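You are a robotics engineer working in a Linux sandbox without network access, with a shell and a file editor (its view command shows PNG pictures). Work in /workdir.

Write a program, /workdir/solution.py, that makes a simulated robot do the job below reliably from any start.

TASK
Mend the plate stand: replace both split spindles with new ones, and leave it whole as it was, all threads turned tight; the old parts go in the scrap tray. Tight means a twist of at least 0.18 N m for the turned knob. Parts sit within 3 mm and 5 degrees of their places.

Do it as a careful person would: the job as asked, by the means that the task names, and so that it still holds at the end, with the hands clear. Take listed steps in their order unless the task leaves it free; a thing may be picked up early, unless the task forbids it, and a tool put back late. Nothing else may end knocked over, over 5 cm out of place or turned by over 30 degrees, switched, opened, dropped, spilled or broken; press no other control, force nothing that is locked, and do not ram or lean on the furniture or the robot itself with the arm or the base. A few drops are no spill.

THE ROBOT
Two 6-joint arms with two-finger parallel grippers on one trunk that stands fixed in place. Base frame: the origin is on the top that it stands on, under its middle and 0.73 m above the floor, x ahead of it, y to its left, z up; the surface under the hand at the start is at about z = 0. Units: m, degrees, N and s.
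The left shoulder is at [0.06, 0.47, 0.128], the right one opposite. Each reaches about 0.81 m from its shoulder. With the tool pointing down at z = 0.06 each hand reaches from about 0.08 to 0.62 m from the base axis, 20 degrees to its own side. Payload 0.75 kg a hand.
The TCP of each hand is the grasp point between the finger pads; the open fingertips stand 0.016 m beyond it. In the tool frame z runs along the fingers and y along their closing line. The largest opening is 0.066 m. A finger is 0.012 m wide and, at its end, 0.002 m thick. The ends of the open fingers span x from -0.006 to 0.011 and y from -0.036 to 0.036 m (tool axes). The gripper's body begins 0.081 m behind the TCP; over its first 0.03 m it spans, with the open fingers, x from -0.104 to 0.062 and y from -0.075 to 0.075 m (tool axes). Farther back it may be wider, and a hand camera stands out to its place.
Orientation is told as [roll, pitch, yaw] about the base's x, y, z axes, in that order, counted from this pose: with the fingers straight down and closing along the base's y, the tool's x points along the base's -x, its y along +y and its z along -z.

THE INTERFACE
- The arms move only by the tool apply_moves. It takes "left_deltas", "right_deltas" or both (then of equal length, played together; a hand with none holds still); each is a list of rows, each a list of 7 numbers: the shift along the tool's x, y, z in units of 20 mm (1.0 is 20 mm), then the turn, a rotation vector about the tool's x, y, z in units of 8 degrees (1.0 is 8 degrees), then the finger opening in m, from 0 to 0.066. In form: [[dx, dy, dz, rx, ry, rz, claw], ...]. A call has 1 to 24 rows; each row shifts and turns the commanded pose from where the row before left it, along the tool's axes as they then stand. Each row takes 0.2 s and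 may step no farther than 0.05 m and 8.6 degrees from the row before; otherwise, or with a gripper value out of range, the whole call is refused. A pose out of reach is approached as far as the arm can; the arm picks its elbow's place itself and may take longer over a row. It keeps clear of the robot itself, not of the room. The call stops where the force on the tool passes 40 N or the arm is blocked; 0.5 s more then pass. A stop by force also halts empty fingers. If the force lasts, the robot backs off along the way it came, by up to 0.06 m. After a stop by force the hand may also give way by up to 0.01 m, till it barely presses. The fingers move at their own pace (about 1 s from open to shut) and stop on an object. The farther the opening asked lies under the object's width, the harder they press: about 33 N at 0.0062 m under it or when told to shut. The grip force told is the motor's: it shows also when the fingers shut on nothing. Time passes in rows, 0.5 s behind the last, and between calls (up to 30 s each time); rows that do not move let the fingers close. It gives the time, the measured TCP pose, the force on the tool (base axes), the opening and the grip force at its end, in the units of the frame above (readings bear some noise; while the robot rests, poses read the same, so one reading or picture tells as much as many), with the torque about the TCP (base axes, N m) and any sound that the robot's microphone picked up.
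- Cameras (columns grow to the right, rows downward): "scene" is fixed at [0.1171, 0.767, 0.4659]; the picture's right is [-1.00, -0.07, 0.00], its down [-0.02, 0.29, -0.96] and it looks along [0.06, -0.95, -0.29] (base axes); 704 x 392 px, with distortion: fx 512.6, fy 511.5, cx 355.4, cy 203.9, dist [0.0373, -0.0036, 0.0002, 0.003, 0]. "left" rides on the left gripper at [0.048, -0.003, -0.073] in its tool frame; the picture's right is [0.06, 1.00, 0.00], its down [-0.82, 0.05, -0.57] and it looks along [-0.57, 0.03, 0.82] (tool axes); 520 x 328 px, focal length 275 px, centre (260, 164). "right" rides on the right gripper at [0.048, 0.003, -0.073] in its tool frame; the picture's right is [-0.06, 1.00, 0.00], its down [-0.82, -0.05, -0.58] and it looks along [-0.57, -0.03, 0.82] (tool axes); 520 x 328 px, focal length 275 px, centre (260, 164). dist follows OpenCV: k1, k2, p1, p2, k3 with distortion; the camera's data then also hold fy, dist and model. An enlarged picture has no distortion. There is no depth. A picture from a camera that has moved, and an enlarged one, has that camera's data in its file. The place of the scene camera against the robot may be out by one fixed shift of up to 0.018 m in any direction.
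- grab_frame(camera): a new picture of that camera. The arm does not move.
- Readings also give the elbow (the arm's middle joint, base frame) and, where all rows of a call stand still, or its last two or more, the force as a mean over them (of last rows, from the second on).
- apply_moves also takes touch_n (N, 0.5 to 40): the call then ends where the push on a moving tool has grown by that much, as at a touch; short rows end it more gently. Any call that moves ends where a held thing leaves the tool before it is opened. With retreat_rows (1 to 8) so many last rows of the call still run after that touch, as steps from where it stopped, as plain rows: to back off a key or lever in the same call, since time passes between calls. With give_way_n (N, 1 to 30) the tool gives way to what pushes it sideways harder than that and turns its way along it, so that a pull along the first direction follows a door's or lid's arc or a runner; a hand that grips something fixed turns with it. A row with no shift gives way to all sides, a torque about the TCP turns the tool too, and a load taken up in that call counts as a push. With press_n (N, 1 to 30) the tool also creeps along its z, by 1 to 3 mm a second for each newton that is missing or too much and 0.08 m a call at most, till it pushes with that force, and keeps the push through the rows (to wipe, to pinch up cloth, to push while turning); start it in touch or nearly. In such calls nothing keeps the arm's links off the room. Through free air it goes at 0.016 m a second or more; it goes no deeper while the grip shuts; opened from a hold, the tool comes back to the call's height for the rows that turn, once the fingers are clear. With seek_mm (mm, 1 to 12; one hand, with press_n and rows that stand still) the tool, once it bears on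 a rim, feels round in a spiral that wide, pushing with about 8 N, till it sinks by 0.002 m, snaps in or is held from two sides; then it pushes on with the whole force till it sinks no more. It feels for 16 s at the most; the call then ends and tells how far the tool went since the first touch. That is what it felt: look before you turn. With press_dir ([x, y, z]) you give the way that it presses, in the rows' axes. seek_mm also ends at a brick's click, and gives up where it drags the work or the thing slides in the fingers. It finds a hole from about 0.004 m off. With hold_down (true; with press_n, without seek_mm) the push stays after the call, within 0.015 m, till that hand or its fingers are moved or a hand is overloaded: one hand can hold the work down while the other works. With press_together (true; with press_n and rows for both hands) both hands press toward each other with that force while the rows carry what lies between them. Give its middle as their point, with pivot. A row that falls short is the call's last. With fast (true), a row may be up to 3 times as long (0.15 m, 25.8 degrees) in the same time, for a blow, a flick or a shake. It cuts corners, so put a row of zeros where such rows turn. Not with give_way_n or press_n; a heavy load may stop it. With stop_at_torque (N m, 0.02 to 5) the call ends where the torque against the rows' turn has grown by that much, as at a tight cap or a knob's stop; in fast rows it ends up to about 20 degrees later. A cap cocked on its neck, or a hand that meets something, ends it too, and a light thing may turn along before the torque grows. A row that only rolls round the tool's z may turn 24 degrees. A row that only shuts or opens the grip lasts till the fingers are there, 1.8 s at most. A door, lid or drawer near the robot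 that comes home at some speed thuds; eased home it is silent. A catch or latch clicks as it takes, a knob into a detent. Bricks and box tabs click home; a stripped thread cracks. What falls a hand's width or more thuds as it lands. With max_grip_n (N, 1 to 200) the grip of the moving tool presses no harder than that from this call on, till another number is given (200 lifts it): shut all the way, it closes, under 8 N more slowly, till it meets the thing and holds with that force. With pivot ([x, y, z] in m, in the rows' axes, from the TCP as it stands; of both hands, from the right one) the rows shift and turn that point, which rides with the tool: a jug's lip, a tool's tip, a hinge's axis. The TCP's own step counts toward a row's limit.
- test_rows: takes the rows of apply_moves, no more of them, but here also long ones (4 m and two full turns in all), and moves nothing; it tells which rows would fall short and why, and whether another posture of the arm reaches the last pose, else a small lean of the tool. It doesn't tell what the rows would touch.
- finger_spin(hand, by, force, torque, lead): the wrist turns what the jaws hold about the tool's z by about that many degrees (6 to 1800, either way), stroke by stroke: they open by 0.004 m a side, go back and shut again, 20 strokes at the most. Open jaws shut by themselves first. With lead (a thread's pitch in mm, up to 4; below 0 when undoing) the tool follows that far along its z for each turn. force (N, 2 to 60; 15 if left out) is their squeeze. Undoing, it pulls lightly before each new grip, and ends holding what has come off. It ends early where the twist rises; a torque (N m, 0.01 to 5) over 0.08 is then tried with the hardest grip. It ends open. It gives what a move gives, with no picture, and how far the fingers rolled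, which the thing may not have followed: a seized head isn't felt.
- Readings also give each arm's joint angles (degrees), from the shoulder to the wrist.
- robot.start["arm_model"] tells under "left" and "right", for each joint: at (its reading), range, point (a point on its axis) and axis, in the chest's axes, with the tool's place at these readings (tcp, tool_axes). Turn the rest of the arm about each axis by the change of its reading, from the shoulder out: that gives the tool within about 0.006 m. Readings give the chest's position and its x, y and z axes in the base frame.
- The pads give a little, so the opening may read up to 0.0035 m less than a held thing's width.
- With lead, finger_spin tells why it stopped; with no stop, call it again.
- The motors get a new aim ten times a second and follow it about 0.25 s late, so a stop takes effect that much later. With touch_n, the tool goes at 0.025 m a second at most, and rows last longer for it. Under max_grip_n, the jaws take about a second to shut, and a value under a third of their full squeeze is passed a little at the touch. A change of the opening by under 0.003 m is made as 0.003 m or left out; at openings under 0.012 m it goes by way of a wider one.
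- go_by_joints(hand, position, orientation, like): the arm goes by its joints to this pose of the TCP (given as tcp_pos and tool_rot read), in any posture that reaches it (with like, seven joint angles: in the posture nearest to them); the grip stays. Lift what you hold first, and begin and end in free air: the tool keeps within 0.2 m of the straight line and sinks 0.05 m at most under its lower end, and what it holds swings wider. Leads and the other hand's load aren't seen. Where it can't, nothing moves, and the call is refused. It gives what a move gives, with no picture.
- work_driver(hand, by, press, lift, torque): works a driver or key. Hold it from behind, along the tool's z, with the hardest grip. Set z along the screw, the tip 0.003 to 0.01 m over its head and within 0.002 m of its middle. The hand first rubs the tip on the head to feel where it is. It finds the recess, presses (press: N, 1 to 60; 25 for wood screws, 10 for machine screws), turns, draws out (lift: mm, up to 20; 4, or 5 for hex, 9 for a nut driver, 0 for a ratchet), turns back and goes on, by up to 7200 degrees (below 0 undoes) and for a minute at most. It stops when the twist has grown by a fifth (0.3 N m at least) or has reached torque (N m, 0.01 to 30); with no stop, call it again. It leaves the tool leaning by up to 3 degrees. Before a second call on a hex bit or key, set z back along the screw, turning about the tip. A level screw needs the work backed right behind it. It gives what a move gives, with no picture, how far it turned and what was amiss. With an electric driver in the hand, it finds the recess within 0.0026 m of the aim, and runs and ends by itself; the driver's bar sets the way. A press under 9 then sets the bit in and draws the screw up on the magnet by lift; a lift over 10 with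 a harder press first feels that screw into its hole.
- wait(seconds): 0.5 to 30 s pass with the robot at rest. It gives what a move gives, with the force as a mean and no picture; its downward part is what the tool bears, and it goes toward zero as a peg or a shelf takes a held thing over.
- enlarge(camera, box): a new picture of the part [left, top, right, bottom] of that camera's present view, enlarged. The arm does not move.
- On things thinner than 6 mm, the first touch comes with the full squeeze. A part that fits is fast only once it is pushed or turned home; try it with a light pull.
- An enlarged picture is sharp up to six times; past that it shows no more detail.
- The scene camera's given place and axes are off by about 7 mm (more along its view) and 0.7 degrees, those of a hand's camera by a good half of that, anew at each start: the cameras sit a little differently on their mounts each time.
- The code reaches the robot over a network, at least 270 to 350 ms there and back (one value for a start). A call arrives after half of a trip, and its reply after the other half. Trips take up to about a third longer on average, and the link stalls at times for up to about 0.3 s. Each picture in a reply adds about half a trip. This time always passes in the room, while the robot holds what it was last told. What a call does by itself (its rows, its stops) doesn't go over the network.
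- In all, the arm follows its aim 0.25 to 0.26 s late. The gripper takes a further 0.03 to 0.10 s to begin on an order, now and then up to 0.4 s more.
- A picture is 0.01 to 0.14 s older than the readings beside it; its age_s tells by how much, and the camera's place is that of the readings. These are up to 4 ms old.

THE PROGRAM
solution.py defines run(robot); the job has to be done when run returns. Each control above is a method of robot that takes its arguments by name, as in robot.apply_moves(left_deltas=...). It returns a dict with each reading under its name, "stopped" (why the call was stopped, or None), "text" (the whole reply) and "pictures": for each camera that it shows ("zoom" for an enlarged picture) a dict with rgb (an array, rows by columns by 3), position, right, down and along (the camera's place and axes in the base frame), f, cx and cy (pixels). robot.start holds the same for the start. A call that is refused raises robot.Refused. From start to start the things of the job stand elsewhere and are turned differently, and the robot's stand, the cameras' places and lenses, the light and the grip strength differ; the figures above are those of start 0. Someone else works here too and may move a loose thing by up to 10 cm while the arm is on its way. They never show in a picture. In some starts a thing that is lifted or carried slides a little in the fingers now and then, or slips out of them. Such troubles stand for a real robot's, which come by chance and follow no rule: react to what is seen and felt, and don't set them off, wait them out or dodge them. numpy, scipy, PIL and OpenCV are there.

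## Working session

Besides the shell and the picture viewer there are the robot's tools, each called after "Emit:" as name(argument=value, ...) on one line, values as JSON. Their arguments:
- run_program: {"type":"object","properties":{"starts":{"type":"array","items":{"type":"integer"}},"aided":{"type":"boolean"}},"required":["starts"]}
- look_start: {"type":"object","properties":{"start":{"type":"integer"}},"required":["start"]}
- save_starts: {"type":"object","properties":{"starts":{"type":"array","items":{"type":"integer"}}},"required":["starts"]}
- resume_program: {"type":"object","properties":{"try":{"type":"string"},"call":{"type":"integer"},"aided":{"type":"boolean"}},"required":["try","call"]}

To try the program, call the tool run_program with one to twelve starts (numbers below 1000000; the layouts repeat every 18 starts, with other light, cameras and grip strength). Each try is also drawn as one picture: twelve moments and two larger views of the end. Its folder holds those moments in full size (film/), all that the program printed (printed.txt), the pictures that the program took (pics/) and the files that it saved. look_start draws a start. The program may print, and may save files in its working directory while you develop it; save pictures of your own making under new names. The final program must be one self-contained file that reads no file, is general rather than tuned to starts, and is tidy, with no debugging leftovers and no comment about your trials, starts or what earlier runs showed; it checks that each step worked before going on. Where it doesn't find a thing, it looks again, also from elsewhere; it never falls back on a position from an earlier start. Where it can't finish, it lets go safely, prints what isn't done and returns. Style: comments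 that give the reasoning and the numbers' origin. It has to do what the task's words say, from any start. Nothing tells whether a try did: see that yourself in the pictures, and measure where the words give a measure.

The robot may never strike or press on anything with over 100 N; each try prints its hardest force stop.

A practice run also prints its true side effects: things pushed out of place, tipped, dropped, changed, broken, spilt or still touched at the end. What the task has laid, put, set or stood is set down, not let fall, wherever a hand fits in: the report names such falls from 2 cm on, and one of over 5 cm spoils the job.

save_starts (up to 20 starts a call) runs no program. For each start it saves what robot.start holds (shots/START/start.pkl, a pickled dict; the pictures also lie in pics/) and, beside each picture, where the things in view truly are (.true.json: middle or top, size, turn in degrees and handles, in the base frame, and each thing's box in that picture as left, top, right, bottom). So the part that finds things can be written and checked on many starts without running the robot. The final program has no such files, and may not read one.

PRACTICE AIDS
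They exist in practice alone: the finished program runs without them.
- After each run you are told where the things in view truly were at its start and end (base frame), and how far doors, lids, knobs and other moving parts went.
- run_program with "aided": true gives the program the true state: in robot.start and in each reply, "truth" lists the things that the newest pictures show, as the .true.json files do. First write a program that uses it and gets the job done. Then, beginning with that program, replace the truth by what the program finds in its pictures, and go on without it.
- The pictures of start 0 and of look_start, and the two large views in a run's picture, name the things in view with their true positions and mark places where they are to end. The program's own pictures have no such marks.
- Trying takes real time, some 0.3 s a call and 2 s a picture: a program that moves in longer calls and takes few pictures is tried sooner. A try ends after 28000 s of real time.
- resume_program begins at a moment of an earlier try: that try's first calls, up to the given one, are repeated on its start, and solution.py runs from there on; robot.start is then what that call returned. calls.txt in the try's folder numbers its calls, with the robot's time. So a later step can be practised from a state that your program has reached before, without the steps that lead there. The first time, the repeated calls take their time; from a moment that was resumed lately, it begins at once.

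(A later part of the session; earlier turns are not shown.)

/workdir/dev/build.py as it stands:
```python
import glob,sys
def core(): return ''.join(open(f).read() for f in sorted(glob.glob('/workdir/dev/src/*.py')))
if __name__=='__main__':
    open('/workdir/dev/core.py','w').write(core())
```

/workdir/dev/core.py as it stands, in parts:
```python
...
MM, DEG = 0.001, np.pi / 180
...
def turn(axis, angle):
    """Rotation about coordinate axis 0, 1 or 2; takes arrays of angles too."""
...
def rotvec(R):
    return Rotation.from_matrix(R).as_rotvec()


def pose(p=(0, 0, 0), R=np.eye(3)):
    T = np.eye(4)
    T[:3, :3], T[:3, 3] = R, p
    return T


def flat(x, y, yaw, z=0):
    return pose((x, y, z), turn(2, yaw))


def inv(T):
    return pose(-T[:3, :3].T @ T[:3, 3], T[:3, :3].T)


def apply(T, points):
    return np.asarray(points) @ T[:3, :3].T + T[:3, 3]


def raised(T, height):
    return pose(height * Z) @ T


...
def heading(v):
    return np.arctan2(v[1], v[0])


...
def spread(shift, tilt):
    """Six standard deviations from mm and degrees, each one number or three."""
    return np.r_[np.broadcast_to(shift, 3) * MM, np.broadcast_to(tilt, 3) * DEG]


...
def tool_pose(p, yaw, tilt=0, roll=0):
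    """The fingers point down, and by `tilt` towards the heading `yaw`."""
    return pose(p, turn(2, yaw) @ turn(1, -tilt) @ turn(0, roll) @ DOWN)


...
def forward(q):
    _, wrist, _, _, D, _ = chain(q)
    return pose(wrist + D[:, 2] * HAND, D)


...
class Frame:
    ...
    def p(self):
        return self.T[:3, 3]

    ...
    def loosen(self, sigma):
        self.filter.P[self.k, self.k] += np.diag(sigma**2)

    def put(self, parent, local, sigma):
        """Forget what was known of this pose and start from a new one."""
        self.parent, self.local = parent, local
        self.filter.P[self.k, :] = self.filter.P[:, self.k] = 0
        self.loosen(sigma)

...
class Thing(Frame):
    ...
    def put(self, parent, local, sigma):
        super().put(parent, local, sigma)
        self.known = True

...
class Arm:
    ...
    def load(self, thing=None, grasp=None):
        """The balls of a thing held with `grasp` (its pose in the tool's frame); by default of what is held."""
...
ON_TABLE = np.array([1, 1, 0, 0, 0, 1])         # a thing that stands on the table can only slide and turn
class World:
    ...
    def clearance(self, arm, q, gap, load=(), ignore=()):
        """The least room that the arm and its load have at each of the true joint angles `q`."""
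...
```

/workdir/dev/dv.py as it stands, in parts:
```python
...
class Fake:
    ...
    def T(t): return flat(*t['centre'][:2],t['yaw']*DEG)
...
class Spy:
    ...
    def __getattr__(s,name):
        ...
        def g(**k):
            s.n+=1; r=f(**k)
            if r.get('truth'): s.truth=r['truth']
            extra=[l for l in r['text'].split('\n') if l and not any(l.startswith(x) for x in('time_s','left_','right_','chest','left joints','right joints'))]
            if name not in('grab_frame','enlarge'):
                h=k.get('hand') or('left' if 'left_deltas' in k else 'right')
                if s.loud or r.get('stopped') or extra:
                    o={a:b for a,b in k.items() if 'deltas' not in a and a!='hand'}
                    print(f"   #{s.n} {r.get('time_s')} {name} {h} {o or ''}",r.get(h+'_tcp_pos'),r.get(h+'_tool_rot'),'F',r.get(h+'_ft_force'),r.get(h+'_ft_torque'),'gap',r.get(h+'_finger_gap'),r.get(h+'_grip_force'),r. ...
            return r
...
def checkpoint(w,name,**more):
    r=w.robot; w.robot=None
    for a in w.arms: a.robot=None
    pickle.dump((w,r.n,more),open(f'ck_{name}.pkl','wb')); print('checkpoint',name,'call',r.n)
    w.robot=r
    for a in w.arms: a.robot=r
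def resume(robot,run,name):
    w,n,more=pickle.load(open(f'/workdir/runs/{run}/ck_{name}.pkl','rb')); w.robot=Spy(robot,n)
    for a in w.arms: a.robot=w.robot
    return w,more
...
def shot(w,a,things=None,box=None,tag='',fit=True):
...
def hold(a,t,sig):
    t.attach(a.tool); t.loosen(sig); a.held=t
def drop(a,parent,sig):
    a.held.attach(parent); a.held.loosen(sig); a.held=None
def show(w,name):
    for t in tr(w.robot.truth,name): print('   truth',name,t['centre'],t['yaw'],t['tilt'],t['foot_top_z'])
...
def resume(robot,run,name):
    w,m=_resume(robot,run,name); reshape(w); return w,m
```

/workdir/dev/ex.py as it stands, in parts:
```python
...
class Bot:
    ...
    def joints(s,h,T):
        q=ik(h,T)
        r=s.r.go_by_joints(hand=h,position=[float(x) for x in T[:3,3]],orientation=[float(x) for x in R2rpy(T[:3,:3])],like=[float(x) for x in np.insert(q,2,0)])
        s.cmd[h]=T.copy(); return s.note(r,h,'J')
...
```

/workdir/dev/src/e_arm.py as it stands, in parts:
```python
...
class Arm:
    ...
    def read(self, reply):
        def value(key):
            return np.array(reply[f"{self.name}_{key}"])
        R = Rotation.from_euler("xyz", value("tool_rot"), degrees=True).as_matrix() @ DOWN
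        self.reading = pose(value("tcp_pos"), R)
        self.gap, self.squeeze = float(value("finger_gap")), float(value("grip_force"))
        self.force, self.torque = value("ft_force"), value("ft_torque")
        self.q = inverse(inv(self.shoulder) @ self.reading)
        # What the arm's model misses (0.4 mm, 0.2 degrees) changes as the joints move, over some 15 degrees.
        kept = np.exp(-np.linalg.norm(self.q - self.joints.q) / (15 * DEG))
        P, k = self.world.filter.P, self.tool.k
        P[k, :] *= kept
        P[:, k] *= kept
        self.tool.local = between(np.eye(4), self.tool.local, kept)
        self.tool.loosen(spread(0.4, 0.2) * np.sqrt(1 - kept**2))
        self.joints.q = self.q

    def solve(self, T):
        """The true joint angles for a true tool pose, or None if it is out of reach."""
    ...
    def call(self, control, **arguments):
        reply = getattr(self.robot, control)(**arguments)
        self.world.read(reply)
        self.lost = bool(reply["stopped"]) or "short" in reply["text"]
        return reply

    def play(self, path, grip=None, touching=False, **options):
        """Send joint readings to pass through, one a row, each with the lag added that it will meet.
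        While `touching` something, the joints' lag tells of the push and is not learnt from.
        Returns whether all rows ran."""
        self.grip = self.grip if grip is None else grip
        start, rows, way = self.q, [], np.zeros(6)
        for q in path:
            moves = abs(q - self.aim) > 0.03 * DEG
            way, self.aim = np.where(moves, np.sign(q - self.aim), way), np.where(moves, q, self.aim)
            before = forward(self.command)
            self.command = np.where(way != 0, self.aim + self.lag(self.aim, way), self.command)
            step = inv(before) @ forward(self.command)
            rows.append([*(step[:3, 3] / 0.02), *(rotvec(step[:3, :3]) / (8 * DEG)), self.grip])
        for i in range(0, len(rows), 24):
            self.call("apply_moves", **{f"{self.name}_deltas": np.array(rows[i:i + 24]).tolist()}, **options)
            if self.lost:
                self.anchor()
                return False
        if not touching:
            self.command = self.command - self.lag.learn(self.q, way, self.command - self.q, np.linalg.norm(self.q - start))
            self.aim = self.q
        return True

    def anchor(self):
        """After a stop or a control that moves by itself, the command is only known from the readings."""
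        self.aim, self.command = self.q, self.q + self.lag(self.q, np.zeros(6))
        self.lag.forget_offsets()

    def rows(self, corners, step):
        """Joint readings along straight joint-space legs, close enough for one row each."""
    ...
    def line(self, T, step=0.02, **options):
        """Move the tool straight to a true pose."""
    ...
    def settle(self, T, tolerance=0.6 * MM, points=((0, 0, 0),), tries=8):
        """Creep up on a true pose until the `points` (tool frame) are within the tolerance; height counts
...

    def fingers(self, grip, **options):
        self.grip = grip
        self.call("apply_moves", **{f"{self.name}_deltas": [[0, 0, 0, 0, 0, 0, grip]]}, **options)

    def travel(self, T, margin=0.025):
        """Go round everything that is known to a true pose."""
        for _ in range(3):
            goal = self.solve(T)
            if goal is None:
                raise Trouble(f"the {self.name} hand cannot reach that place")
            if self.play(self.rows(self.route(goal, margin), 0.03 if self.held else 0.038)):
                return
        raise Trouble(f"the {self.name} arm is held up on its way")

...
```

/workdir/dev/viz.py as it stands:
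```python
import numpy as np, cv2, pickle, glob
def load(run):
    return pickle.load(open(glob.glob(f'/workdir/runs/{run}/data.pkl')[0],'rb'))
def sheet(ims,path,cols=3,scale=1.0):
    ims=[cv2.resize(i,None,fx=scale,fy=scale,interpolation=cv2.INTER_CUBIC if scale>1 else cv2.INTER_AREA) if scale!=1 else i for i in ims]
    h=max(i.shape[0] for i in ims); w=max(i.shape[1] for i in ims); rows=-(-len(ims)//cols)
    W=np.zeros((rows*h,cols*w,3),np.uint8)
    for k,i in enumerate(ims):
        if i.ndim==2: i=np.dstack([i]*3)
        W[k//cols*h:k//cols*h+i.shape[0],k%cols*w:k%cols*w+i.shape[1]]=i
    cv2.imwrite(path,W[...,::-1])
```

Emit:
resume_program(try="014_start0", call=89, aided=true)

```text
start 0: the program ran to its end; ended at 355 s after 93 calls; force stops 1, the hardest at 47 N; side effects: plates rail is still touched; picture: runs/016_start0/film.png
truly, at the start (base frame, m): plate stand middle [0.367, -0.047, 0.094], turned -90.0 degrees; top rail middle [0.322, -0.047, 0.166], turned -90.0 degrees; spindle middle [0.107, 0.15, 0.082], turned -118.0 degrees; spindle middle [0.322, -0.024, 0.096], turned -90.0 degrees; spindle middle [0.153, 0.126, 0.082], turned -18.0 degrees; spindle middle [0.322, -0.118, 0.096], turned -90.0 degrees; turned knob middle [0.322, 0.071, 0.193], turned -90.0 degrees; turned knob middle [0.322, -0.165, 0.193], turned -90.0 degrees; split spindle middle [0.322, 0.023, 0.096], turned -90.0 degrees; split spindle middle [0.322, -0.071, 0.096], turned -90.0 degrees; scrap tray top [0.26, -0.255, 0.004], turned -90.0 degrees; spindle block middle [0.13, 0.138, 0.011], turned -118.0 degrees; scrap tray middle [0.26, -0.255, 0.015], turned -90.0 degrees; plate stand leaflet middle [0.577, 0.017, 0.133], turned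 -93.0 degrees
truly, at the end (base frame, m): plate stand middle [0.369, -0.051, 0.094], turned -92.0 degrees; top rail middle [0.323, -0.049, 0.213], turned -91.0 degrees; spindle middle [0.107, 0.15, 0.082], turned -118.0 degrees; spindle middle [0.325, -0.027, 0.096], turned -92.0 degrees; spindle middle [0.153, 0.126, 0.082], turned -18.0 degrees; spindle middle [0.322, -0.12, 0.096], turned -92.0 degrees; turned knob middle [0.241, 0.246, 0.017], turned 12.0 degrees; turned knob middle [0.139, -0.252, 0.017], turned 126.0 degrees; split spindle middle [0.326, 0.02, 0.096], turned -92.0 degrees; split spindle middle [0.323, -0.074, 0.096], turned -92.0 degrees; scrap tray top [0.263, -0.256, 0.004], turned -90.0 degrees; plate stand leaflet middle [0.577, 0.017, 0.133], turned -93.0 degrees; scrap tray middle [0.263, -0.256, 0.015], turned -90.0 degrees; spindle block middle [0.13, 0.138, 0.011], turned -118.0 degrees
ht  [0.3223, -0.0461, 0.1714] [-1.3, -1.3, 91.5] F [-6.3, -9.2, -3.4] [0.06, -0.07, -0.11] gap 0.0451 0.0  ['stops so far: 1, the hardest at 47 N']
   #174 343.9 apply_moves right  [0.3225, -0.0461, 0.1715] [-1.3, -1.3, 91.5] F [-5.1, -7.2, -2.7] [-0.1, 0.0, -0.09] gap 0.0451 0.1  ['stops so far: 1, the hardest at 47 N']
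   #175 345.0 apply_moves right  [0.3226, -0.046, 0.1715] [-1.3, -1.3, 91.5] F [-5.5, -7.1, -1.6] [-0.06, -0.03, -0.09] gap 0.0451 0.0  ['stops so far: 1, the hardest at 47 N']
   #176 346.1 apply_moves right  [0.3229, -0.0457, 0.1708] [-1.2, -1.3, 91.9] F [-5.6, -8.2, -2.5] [0.01, -0.11, -0.13] gap 0.0451 0.1  ['stops so far: 1, the hardest at 47 N']
   #177 347.2 apply_moves right  [0.3227, -0.0458, 0.1686] [-1.2, -1.3, 91.5] F [0.8, 2.1, 2.3] [0.11, 0.01, 0.09] gap 0.0451 0.0  ['stops so far: 1, the hardest at 47 N']
0.000715162623947367
   #178 349.2 apply_moves right  [0.3226, -0.0465, 0.1686] [-1.1, -1.1, 91.5] F [4.7, 8.3, 8.6] [-0.32, -0.01, 0.08] gap 0.0252 32.3  ['stops so far: 1, the hardest at 47 N']
   #179 350.8 apply_moves right  [0.3221, -0.0466, 0.1759] [-1.0, -0.8, 91.8] F [-6.1, -10.2, -4.2] [0.12, -0.04, -0.11] gap 0.0252 32.5  ['stops so far: 1, the hardest at 47 N']
#180 pic  right shift [-0.17  0.18  0.08] sur 1.9 plate s:173/0.56 top rai:155/0.87
   truth top rail [0.324, -0.05, 0.175] -91.0 0 [0.164, 0.185]
   truth spindle [0.107, 0.15, 0.082] -118.0 0 [0.008, 0.156]
   truth spindle [0.325, -0.027, 0.096] -92.0 0 [0.022, 0.17]
   truth spindle [0.153, 0.126, 0.082] -18.0 0 [0.008, 0.156]
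   truth spindle [0.322, -0.12, 0.096] -92.0 0 [0.022, 0.17]
   truth split spindle [0.326, 0.02, 0.096] -92.0 0 [0.022, 0.17]
   truth split spindle [0.323, -0.074, 0.096] -92.0 0 [0.022, 0.17]
   #181 354.2 apply_moves right  [0.321, -0.0459, 0.2145] [-1.0, -1.2, 91.9] F [-6.2, -11.4, -5.9] [0.02, -0.11, 0.08] gap 0.0252 32.9  ['stops so far: 1, the hardest at 47 N']
#182 pic  right shift [-2.19  1.96  0.59] sur 5.8 plate s:140/0.83 top rai:155/0.87
   truth top rail [0.323, -0.049, 0.213] -91.0 0 [0.203, 0.223]
   truth spindle [0.107, 0.15, 0.082] -118.0 0 [0.008, 0.156]
   truth spindle [0.325, -0.027, 0.096] -92.0 0 [0.022, 0.17]
   truth spindle [0.153, 0.126, 0.082] -18.0 0 [0.008, 0.156]
   truth spindle [0.322, -0.12, 0.096] -92.0 0 [0.022, 0.17]
   truth split spindle [0.326, 0.02, 0.096] -92.0 0 [0.022, 0.17]
   truth split spindle [0.323, -0.074, 0.096] -92.0 0 [0.022, 0.17]
[ 0.33 -0.05  0.2 ]
checkpoint e call 182
```

```bash
cd /workdir/runs/016_start0; grep -v "\['stops so far[^,]*,[^,]*'\]$" printed.txt | cut -c1-260 | head -50; ls o*.jpg | tr '\n' ' '; python3 -c "
import sys,glob; sys.path.insert(0,'/workdir/dev')
from viz import *
f=sorted(glob.glob('o*.jpg'))
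sheet([cv2.imread(x)[...,::-1] for x in f[-9:]],'/tmp/a.png',cols=3,scale=.62)"
```

```text
#91 pic lifted left shift [ 0.13 -0.18  0.11] sur 2.3 plate s:165/0.80 knob:59/0.84 spindle:55/0.80 new spi:40/0.82
[-1.21 -0.05 25.79]
[240.21 250.26   0.76]
   #96 184.1 apply_moves left  [0.2395, 0.2515, 0.028] [-2.1, 1.7, -44.6] F [5.3, -4.4, -2.8] [0.09, -0.01, -0.1] gap 0.0276 32.7  
[240.95 248.61   1.83]
   #97 185.2 apply_moves left  [0.2396, 0.2517, 0.0264] [-2.1, 1.7, -44.5] F [0.3, 1.3, 11.2] [0.08, 0.11, -0.09] gap 0.0276 32.7  
[241.03 248.79   0.25]
   #98 186.3 apply_moves left  [0.2397, 0.2516, 0.0264] [-2.1, 1.7, -44.5] F [0.0, 2.4, 15.1] [0.07, 0.16, 0.0] gap 0.0276 33.3  
[241.13 248.69   0.25]
   #99 187.6 apply_moves left  [0.2392, 0.2522, 0.0221] [-2.0, 1.9, -44.5] F [2.2, -0.2, 3.2] [0.06, 0.0, -0.09] gap 0.0444 0.0  
#101 pic  left shift [-0.73  0.76 -0.93] sur 1.8 plate s:130/0.72 knob:55/0.83 spindle:27/0.82
   truth turned knob [0.241, 0.246, 0.017] 12.0 0 [0.0, 0.034]
   truth turned knob [0.323, -0.166, 0.193] -91.0 0 [0.176, 0.21]
[241.19 247.88  -1.99]
#104 pic above right shift [ 1.69 -1.48 -1.83] sur 2.7 plate s:114/0.82 scrap t:196/0.76
#107 pic  right shift [-2.34 -0.62  1.25] sur 3.3 plate s:135/0.79 scrap t:196/0.72
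#109 pic  right shift [-0.13 -0.39  0.16] sur 1.8 plate s:135/0.82 scrap t:170/0.73
0.0007811453526084174 [ 49.25   7.99  84.95   0.5   86.57 126.62]
#157 pic lifted right shift [-0.94 -0.11  0.04] sur 3.1 plate s:159/0.70 knob:56/0.80 scrap t:117/0.78
   truth turned knob [0.241, 0.246, 0.017] 12.0 0 [0.0, 0.034]
   truth turned knob [0.321, -0.169, 0.235] -125.0 0 [0.218, 0.252]
   truth top rail [0.324, -0.05, 0.166] -92.0 0 [0.156, 0.176]
[-0.18  0.   34.96]
   #160 325.1 apply_moves right  [0.1372, -0.2497, 0.0332] [-0.1, -0.4, 72.6] F [0.2, -2.0, 2.7] [0.17, 0.03, 0.08] gap 0.0269 32.1 stopped in row 5 (right hand): the force on the tool passed its limit at 47 N (the readings are from after the stop); the comman
#163 pic  right shift [ 3.63 -1.99 -1.78] sur 4.9 knob:55/0.86 scrap t:275/0.71
   truth turned knob [0.241, 0.246, 0.017] 12.0 0 [0.0, 0.034]
   truth turned knob [0.139, -0.252, 0.017] 126.0 0 [0.0, 0.034]
checkpoint d call 163
#165 pic rail right shift [-2.24  0.    0.18] sur 6.5 plate s:198/0.61 knob:23/0.79
#167 pic  right shift [ 1.05  1.86 -2.73] sur 6.8 plate s:189/0.59 knob:23/0.84
#169 pic  right shift [ 0.16  0.37 -1.05] sur 3.2 plate s:187/0.57 knob:22/0.85
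0.000715162623947367
#180 pic  right shift [-0.17  0.18  0.08] sur 1.9 plate s:173/0.56 top rai:155/0.87
   truth top rail [0.324, -0.05, 0.175] -91.0 0 [0.164, 0.185]
   truth spindle [0.107, 0.15, 0.082] -118.0 0 [0.008, 0.156]
   truth spindle [0.325, -0.027, 0.096] -92.0 0 [0.022, 0.17]
   truth spindle [0.153, 0.126, 0.082] -18.0 0 [0.008, 0.156]
   truth spindle [0.322, -0.12, 0.096] -92.0 0 [0.022, 0.17]
   truth split spindle [0.326, 0.02, 0.096] -92.0 0 [0.022, 0.17]
   truth split spindle [0.323, -0.074, 0.096] -92.0 0 [0.022, 0.17]
#182 pic  right shift [-2.19  1.96  0.59] sur 5.8 plate s:140/0.83 top rai:155/0.87
   truth top rail [0.323, -0.049, 0.213] -91.0 0 [0.203, 0.223]
   truth spindle [0.107, 0.15, 0.082] -118.0 0 [0.008, 0.156]
   truth spindle [0.325, -0.027, 0.096] -92.0 0 [0.022, 0.17]
   truth spindle [0.153, 0.126, 0.082] -18.0 0 [0.008, 0.156]
   truth spindle [0.322, -0.12, 0.096] -92.0 0 [0.022, 0.17]
   truth split spindle [0.326, 0.02, 0.096] -92.0 0 [0.022, 0.17]
   truth split spindle [0.323, -0.074, 0.096] -92.0 0 [0.022, 0.17]
[ 0.33 -0.05  0.2 ]
checkpoint e call 182
o091.jpg o094.jpg o101.jpg o104.jpg o107.jpg o109.jpg o157.jpg o163.jpg o165.jpg o167.jpg o169.jpg o180.jpg o182.jpg 
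```

View /tmp/a.png

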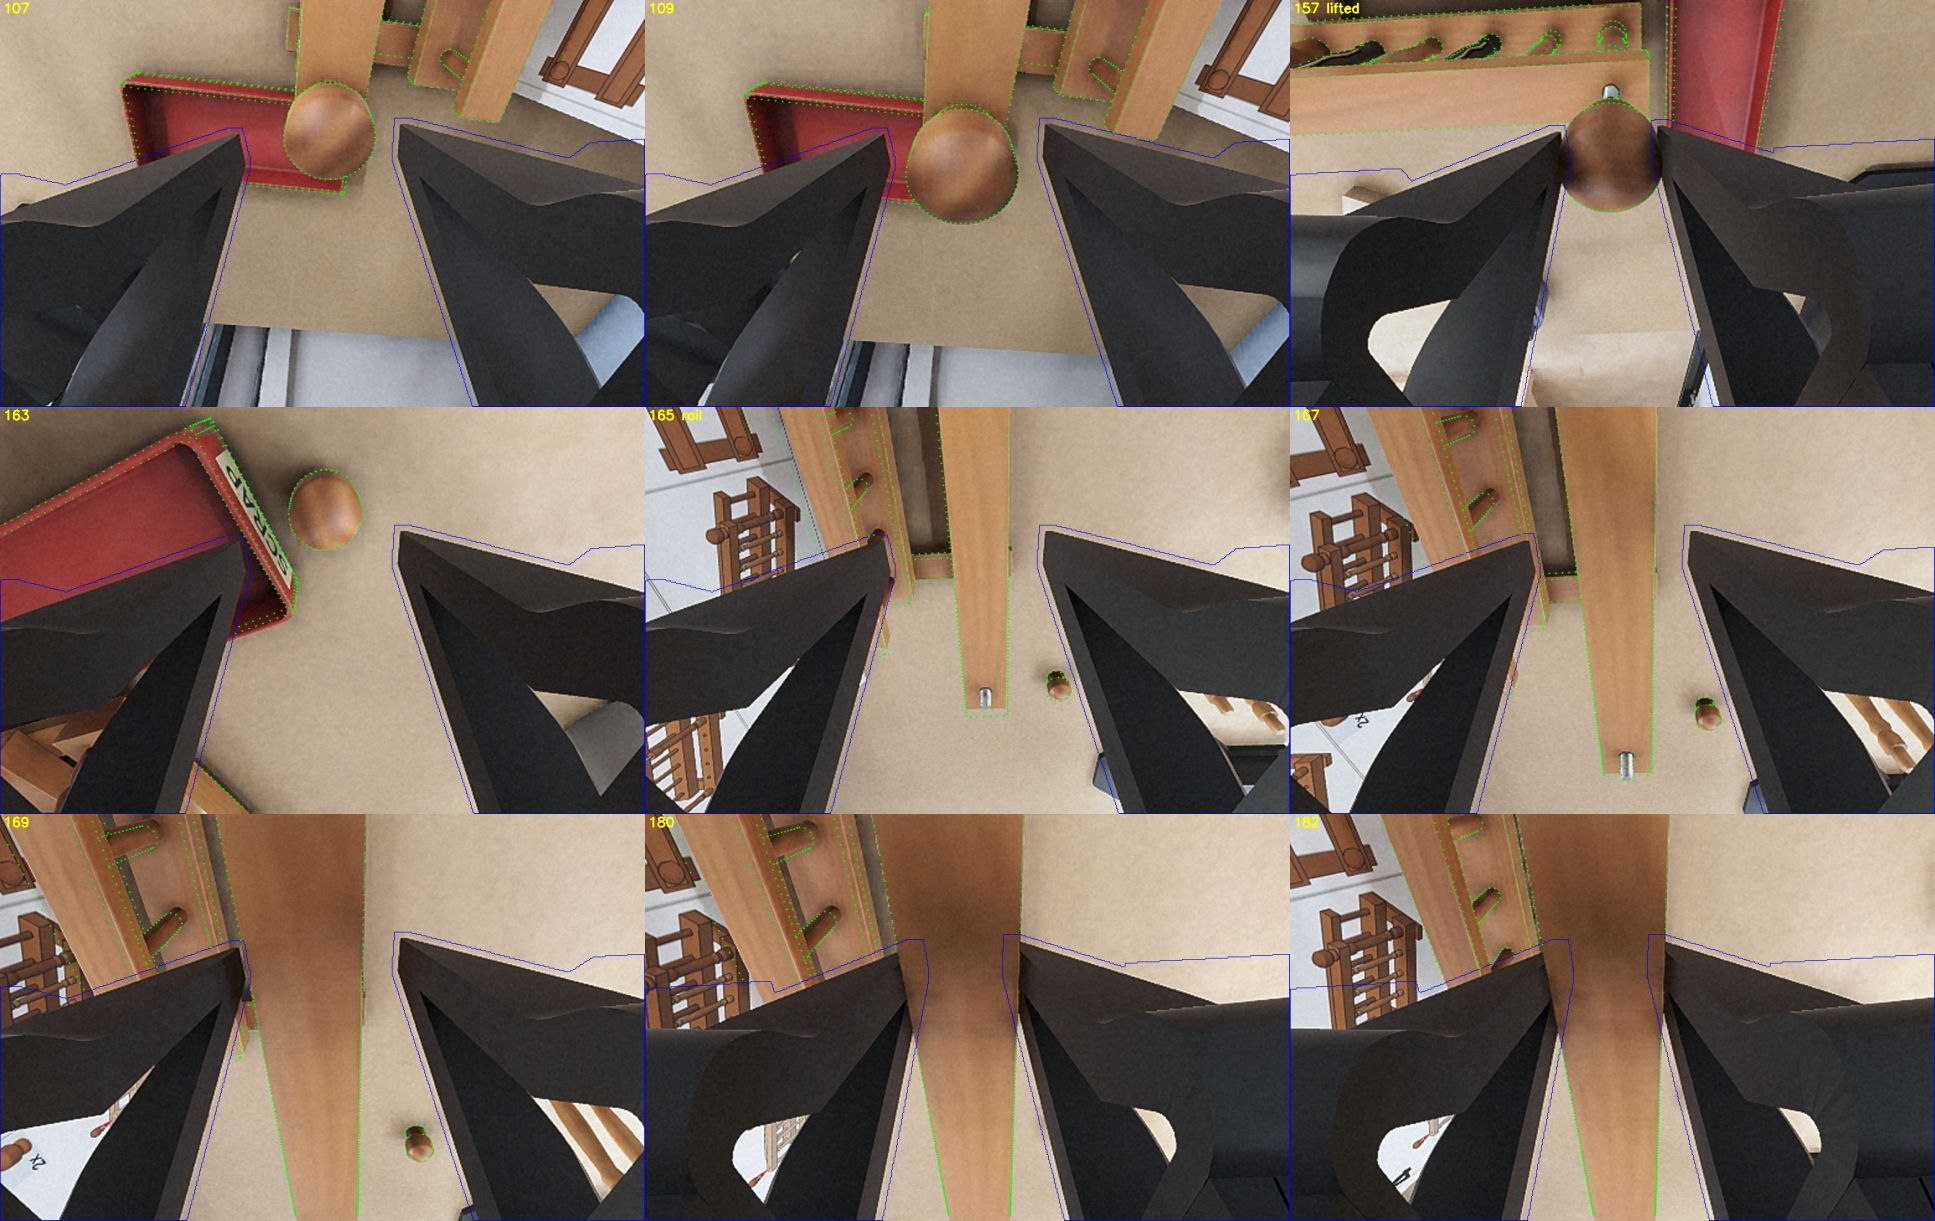

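```bash
cd /workdir/dev/src; python3 - <<'EOF'
s=open('e_arm.py').read()
s=s.replace("spread(0.4, 0.2) * np","spread(0.7, 0.3) * np").replace("(0.4 mm, 0.2 degrees)","(0.7 mm, 0.3 degrees)")
a=s.index("    def fingers("); b=s.index("    def travel(")
s=s[:a]+'''    def fingers(self, grip):
        """Open or shut the fingers. The command goes to the middle of the joints' friction first, or the
        shaking would let the arm creep towards it."""
        before, self.grip, self.aim = forward(self.command), grip, self.q
        self.command = self.q + self.lag(self.q, np.zeros(6))
        self.call("apply_moves", **{f"{self.name}_deltas": [self.row(before), self.row(forward(self.command))]})
        if self.lost:
            self.anchor()

    def room(self, T, gap, load=(), ignore=()):
        """The clearance that the arm would have at a true tool pose; -1 if it cannot get there."""
        q = self.solve(T)
        return -1 if q is None else float(self.world.clearance(self, q, gap, load, ignore))

'''+s[b:]
s=s.replace('''            step = inv(before) @ forward(self.command)
            rows.append([*(step[:3, 3] / 0.02), *(rotvec(step[:3, :3]) / (8 * DEG)), self.grip])
''','''            rows.append(self.row(before))
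''').replace("np.array(rows[i:i + 24]).tolist()","rows[i:i + 24]")
s=s.replace('''    def play(''','''    def row(self, before):
        step = inv(before) @ forward(self.command)
        return np.r_[step[:3, 3] / 0.02, rotvec(step[:3, :3]) / (8 * DEG), self.grip].tolist()

    def play(''')
s=s.replace('''        self.lost = bool(reply["stopped"]) or "short" in reply["text"]''','''        self.lost = bool(reply["stopped"]) or "short" in reply["text"]''')
open('e_arm.py','w').write(s)
EOF
cd ..; python3 build.py; sed -i "s/for x in('time_s',/for x in('stops so far','time_s',/" dv.py
cat > /workdir/solution.py <<'EOF'
import sys; sys.path.insert(0,'/workdir/dev')
from dv import *
def run(robot):
    w,_=resume(robot,'016_start0','e'); L,R=w.arms; r=w.rail
    for a in w.arms: a.joints.loosen(np.r_[np.ones(6)*.3*DEG,np.zeros(6)])
    w.stand.loosen(spread(2,1)*ON_TABLE); w.tray.loosen(spread(2,1)*ON_TABLE); r.loosen(spread(1,1))
    for k in w.knobs: k.put(None,flat(*k.p[:2],0),spread(2,0)*ON_TABLE)
    shot(w,None); shot(w,R)
    goal=flat(.21,-.03,heading(r.T[:3,0])); T=lambda dz:raised(goal,dz)@inv(r.local)
    R.travel(T(.04)); shot(w,R); R.line(T(.004),step=.01); w.robot.loud=True; R.line(T(-.003),step=.003,touching=True); print(r.p*1000); R.fingers(.04); w.robot.loud=False
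    drop(R,None,spread(1,1)); r.put(None,flat(*r.p[:2],heading(r.T[:3,0])),spread(2,1)*ON_TABLE); R.line(raised(R.T,.06)); shot(w,R); show(w,'top rail')
    checkpoint(w,'f')
    for n,i in enumerate((2,0)):
        s=w.row[i]; best=None
        for _ in range(1500):
            t=w.rng.uniform(25,50)*w.rng.choice([-1,1])*DEG; G=tool_pose(apply(s.T,[0,0,.128]),w.rng.uniform(-np.pi,np.pi),t)@pose((-.002,0,-.006))
            c=min(R.room(G,.03,ignore=[s]),R.room(raised(G,.03),.013,ignore=[s]))
            if c<.008: continue
            g=inv(G)@s.T
            for _ in range(12):
                e=w.rng.choice([-1,1]); inc=7*DEG; Rm=turn(2,e*np.pi/2)@turn(1,np.pi/2-inc)@turn(2,w.rng.uniform(-np.pi,np.pi))
                P=w.tray.T@pose(((-.015,.015)[n],-e*.082,.011),Rm); c2=R.room(P@inv(g),.025,ignore=[s])
                sc=min(c,.02)+min(c2,.012)*2-.01*abs(t)
                if c2>.002 and(best is None or sc>best[0]): best=(sc,G,P,c,c2,t/DEG)
        _,G,P,*info=best; print(info,R.solve(G)/DEG,R.solve(P@inv(inv(G)@s.T))/DEG); g=inv(G)@s.T
        R.fingers(.035); R.travel(s.T@inv(g)@pose((0,0,-.06))); shot(w,R,tag='split'); R.line(s.T@inv(g)@pose((0,0,-.03))); shot(w,R); R.line(s.T@inv(g),step=.008); print(R.settle(s.T@inv(g),.001)); 
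        w.robot.loud=True; R.fingers(.004); hold(R,s,spread(1,1.5)); R.line(raised(R.T,.03),step=.005); w.robot.loud=False; w.stand.loosen(spread(1,.5)*ON_TABLE); shot(w,R,tag='pulled'); show(w,'split spindle')
        R.travel(raised(P,.05)@inv(s.local)); shot(w,R,tag='tray'); show(w,'split spindle'); R.line(P@inv(s.local),step=.008); shot(w,R,tag='down'); show(w,'split spindle'); R.fingers(.025); drop(R,None,spread(5,5))
        R.line(raised(R.T,.05)); s.known=False; shot(w,R); show(w,'split spindle')
    R.travel(tool_pose((.22,-.40,.28),0))
    checkpoint(w,'g')
EOF
```

```text
(no output)
```

Emit:
resume_program(try="016_start0", call=182, aided=true)

```text
start 0: the program crashed; ended at 368 s after 9 calls; force stops 1, the hardest at 47 N; side effects: none; picture: runs/017_start0/film.png
truly, at the start (base frame, m): plate stand middle [0.367, -0.047, 0.094], turned -90.0 degrees; top rail middle [0.322, -0.047, 0.166], turned -90.0 degrees; spindle middle [0.107, 0.15, 0.082], turned -118.0 degrees; spindle middle [0.322, -0.024, 0.096], turned -90.0 degrees; spindle middle [0.153, 0.126, 0.082], turned -18.0 degrees; spindle middle [0.322, -0.118, 0.096], turned -90.0 degrees; turned knob middle [0.322, 0.071, 0.193], turned -90.0 degrees; turned knob middle [0.322, -0.165, 0.193], turned -90.0 degrees; split spindle middle [0.322, 0.023, 0.096], turned -90.0 degrees; split spindle middle [0.322, -0.071, 0.096], turned -90.0 degrees; scrap tray top [0.26, -0.255, 0.004], turned -90.0 degrees; spindle block middle [0.13, 0.138, 0.011], turned -118.0 degrees; scrap tray middle [0.26, -0.255, 0.015], turned -90.0 degrees; plate stand leaflet middle [0.577, 0.017, 0.133], turned -93.0 degrees
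truly, at the end (base frame, m): plate stand middle [0.369, -0.051, 0.094], turned -92.0 degrees; top rail middle [0.211, -0.03, 0.01], turned -91.0 degrees; spindle middle [0.107, 0.15, 0.082], turned -118.0 degrees; spindle middle [0.325, -0.027, 0.096], turned -92.0 degrees; spindle middle [0.153, 0.126, 0.082], turned -18.0 degrees; spindle middle [0.322, -0.12, 0.096], turned -92.0 degrees; turned knob middle [0.241, 0.246, 0.017], turned 12.0 degrees; turned knob middle [0.139, -0.252, 0.017], turned 126.0 degrees; split spindle middle [0.326, 0.02, 0.096], turned -92.0 degrees; split spindle middle [0.323, -0.074, 0.096], turned -92.0 degrees; scrap tray top [0.263, -0.256, 0.004], turned -90.0 degrees; spindle block middle [0.13, 0.138, 0.011], turned -118.0 degrees; scrap tray middle [0.263, -0.256, 0.015], turned -90.0 degrees; plate stand leaflet middle [0.577, 0.017, 0.133], turned -93.0 degrees
#183 pic  scene shift [ 0.23 -0.43  0.82] sur 3.7 plate s:284/0.76 knob:17/0.81 spindle:44/0.84 scrap t:150/0.82 new spi:49/0.85 new spi:49/0.86
#184 pic  right shift [0.73 2.06 0.18] sur 1.1 plate s:140/0.84 top rai:155/0.87
#186 pic  right shift [-1.58  0.38 -0.73] sur 3.2 plate s:25/0.86 top rai:156/0.86 spindle:19/0.85
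   #188 364.7 apply_moves right  [0.2089, -0.0278, 0.0145] [-0.7, -2.1, 91.9] F [1.1, -1.7, 14.4] [-0.46, 0.39, 0.13] gap 0.0252 32.4  
[208.67 -28.53   3.11]
   #189 366.0 apply_moves right  [0.2127, -0.0279, 0.015] [-1.1, -2.3, 91.8] F [-0.3, -1.7, -0.6] [0.08, -0.08, 0.1] gap 0.0403 0.0  
#191 pic  right shift [-0.89  0.04 -0.7 ] sur 3.0 plate s:42/0.86 top rai:140/0.87 spindle:39/0.81
   truth top rail [0.211, -0.03, 0.01] -91.0 0 [0.0, 0.02]
checkpoint f call 191
Traceback (most recent call last):
  File "solution.py", line 25, in run
    _,G,P,*info=best; print(info,R.solve(G)/DEG,R.solve(P@inv(inv(G)@s.T))/DEG); g=inv(G)@s.T
    ^^^^^^^^^^^
TypeError: cannot unpack non-iterable NoneType object
```

```bash
cd /workdir/dev; cat > t10.py <<'EOF'
from dv import *
w,n,_=pickle.load(open('/workdir/runs/017_start0/ck_f.pkl','rb')); L,R=w.arms
s=w.row[2]; out=[]
for _ in range(1500):
    t=w.rng.uniform(25,50)*w.rng.choice([-1,1])*DEG; h=w.rng.uniform(-np.pi,np.pi); G=tool_pose(apply(s.T,[0,0,.128]),h,t)@pose((-.002,0,-.006))
    c=min(R.room(G,.03,ignore=[s]),R.room(raised(G,.03),.013,ignore=[s]))
    if c<0: continue
    g=inv(G)@s.T; b=[]
    for _ in range(40):
        e=w.rng.choice([-1,1]); inc=7*DEG; ro=w.rng.uniform(-np.pi,np.pi); Rm=turn(2,e*np.pi/2)@turn(1,np.pi/2-inc)@turn(2,ro)
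        P=w.tray.T@pose((-.015,-e*.082,.011),Rm); c2=R.room(P@inv(g),.025,ignore=[s]); b.append((c2,e,R.solve(P@inv(g)) is not None))
    out.append((t/DEG,h/DEG,c*1000,max(b)[0]*1000,max(b)[1],np.mean([x[2] for x in b])))
print(np.array(sorted(out))[::3]); print(w.tray.T,P)
EOF
python3 t10.py
```

```text
[[ -49.38  179.45    4.35    1.63   -1.      0.17]
 [ -48.43 -176.15    2.      1.51   -1.      0.2 ]
 [ -47.92  170.48    2.83    0.47   -1.      0.28]
 [ -47.16  176.72    5.43   -0.03   -1.      0.25]
 [ -45.57  165.12    0.57  -11.57    1.      0.28]
 [ -45.38  173.65    3.97   -1.02   -1.      0.38]
 [ -44.15  167.09    1.26   -3.98    1.      0.23]
 [ -43.24  178.01    4.15   -1.34    1.      0.23]
 [ -42.57 -179.58    2.89  -12.21    1.      0.25]
 [ -40.41 -173.6     0.04  -11.32    1.      0.23]
 [ -39.63  174.27    3.65  -14.51    1.      0.2 ]
 [ -37.48 -175.43    0.5    -5.86    1.      0.3 ]
 [ -36.44  172.24    2.64  -11.92    1.      0.33]
 [ -36.01  165.88    0.49   -8.5     1.      0.33]
 [ -33.96  -84.23    0.09   -8.07    1.      0.12]
 [ -33.7  -178.41    1.27  -10.66    1.      0.23]
 [ -32.69  -88.08    2.36  -10.11    1.      0.12]
 [ -32.08 -177.94    0.93   -9.83    1.      0.3 ]
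 [ -31.62  -79.35    3.3    -8.49    1.      0.3 ]
 [ -31.38 -101.17    4.5   -10.04    1.      0.28]
 [ -30.96  -92.31    4.18  -11.47    1.      0.28]
 [ -30.59 -178.46    0.97  -12.24    1.      0.15]
 [ -30.13 -176.68    0.36  -12.57    1.      0.28]
 [ -29.23  -77.47    4.05  -11.22    1.      0.2 ]
 [ -28.92  166.65    1.14  -10.45    1.      0.25]
 [ -28.58  -86.14    5.37  -10.27    1.      0.23]
 [ -27.71  -64.18    0.28   -9.33    1.      0.28]
 [ -27.41  178.      1.85  -13.9     1.      0.3 ]
 [ -26.66  -74.5     4.56  -11.65    1.      0.23]
 [ -26.13   99.19    0.43  -11.9     1.      0.25]
 [ -25.41  102.16    2.45  -17.88    1.      0.1 ]
 [ -25.26   96.63    2.44  -12.53    1.      0.25]
 [  25.09    2.58    1.99  -16.92    1.      0.3 ]
 [  25.19    5.88    1.64  -16.62    1.      0.33]
 [  25.32  -47.06    0.05  -18.17    1.      0.2 ]
 [  25.74  -65.78    3.72  -15.67    1.      0.28]
 [  25.86  -13.9     0.23  -16.21    1.      0.4 ]
 [  25.93  -54.1     0.51  -17.74    1.      0.33]
 [  26.26   88.13    5.7   -16.31    1.      0.2 ]
 [  26.38   92.82    5.57  -17.2     1.      0.23]
 [  26.48   72.99    6.25  -30.17    1.      0.3 ]
 [  26.66   69.26    4.65  -16.49    1.      0.35]
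 [  26.81    6.48    1.49  -17.48    1.      0.28]
 [  27.14  -14.6     0.06  -24.7     1.      0.12]
 [  27.4    62.      1.63  -19.96    1.      0.23]
 [  27.52  -66.85    2.87  -24.8     1.      0.28]
 [  27.99 -173.91    2.11  -12.9     1.      0.2 ]
 [  28.28   65.52    2.18  -17.44    1.      0.2 ]
 [  29.    -72.01    3.81  -14.38    1.      0.2 ]
 [  29.55  -78.72    6.33  -16.88    1.      0.12]
 [  29.74   -0.87    2.08   -9.42    1.      0.3 ]
 [  29.8   107.55    3.07   -9.4     1.      0.33]
 [  30.45   99.67    0.22  -24.67    1.      0.12]
 [  30.88 -179.37    2.04  -27.74    1.      0.23]
 [  30.98    8.9     0.97  -14.86    1.      0.2 ]
 [  31.08  176.68    0.89   -9.95    1.      0.42]
 [  31.44   66.87    0.49  -10.93    1.      0.3 ]
 [  31.92   -0.95    2.25   -9.08    1.      0.25]
 [  32.62    7.32    1.07   -8.54    1.      0.15]
 [  33.07   70.78    0.88   -9.88    1.      0.3 ]
 [  34.6    -0.28    2.77   -8.44    1.      0.17]
 [  34.86   -3.36    1.77   -5.05    1.      0.33]
 [  35.99    2.59    2.11   -7.13    1.      0.15]
 [  37.39  174.38    0.67   -3.43    1.      0.35]
 [  39.17    9.17    0.56  -14.24    1.      0.25]
 [  40.9   173.62    0.71   -1.74    1.      0.35]
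 [  42.89   -6.05    1.59   -0.6     1.      0.38]
 [  44.09   -3.71    2.65  -20.56    1.      0.12]
 [  46.23   -9.05    0.74   -1.04   -1.      0.25]
 [  47.12   -4.68    2.61    1.15    1.      0.23]
 [  49.29    1.97    3.49   -0.18    1.      0.25]]
[[ 0.02  1.    0.    0.26]
 [-1.    0.02  0.   -0.26]
 [ 0.   -0.    1.   -0.  ]
 [ 0.    0.    0.    1.  ]] [[ 0.11  0.05 -0.99  0.35]
 [-0.57  0.82 -0.02 -0.24]
 [ 0.81  0.57  0.12  0.01]
 [ 0.    0.    0.    1.  ]]
```

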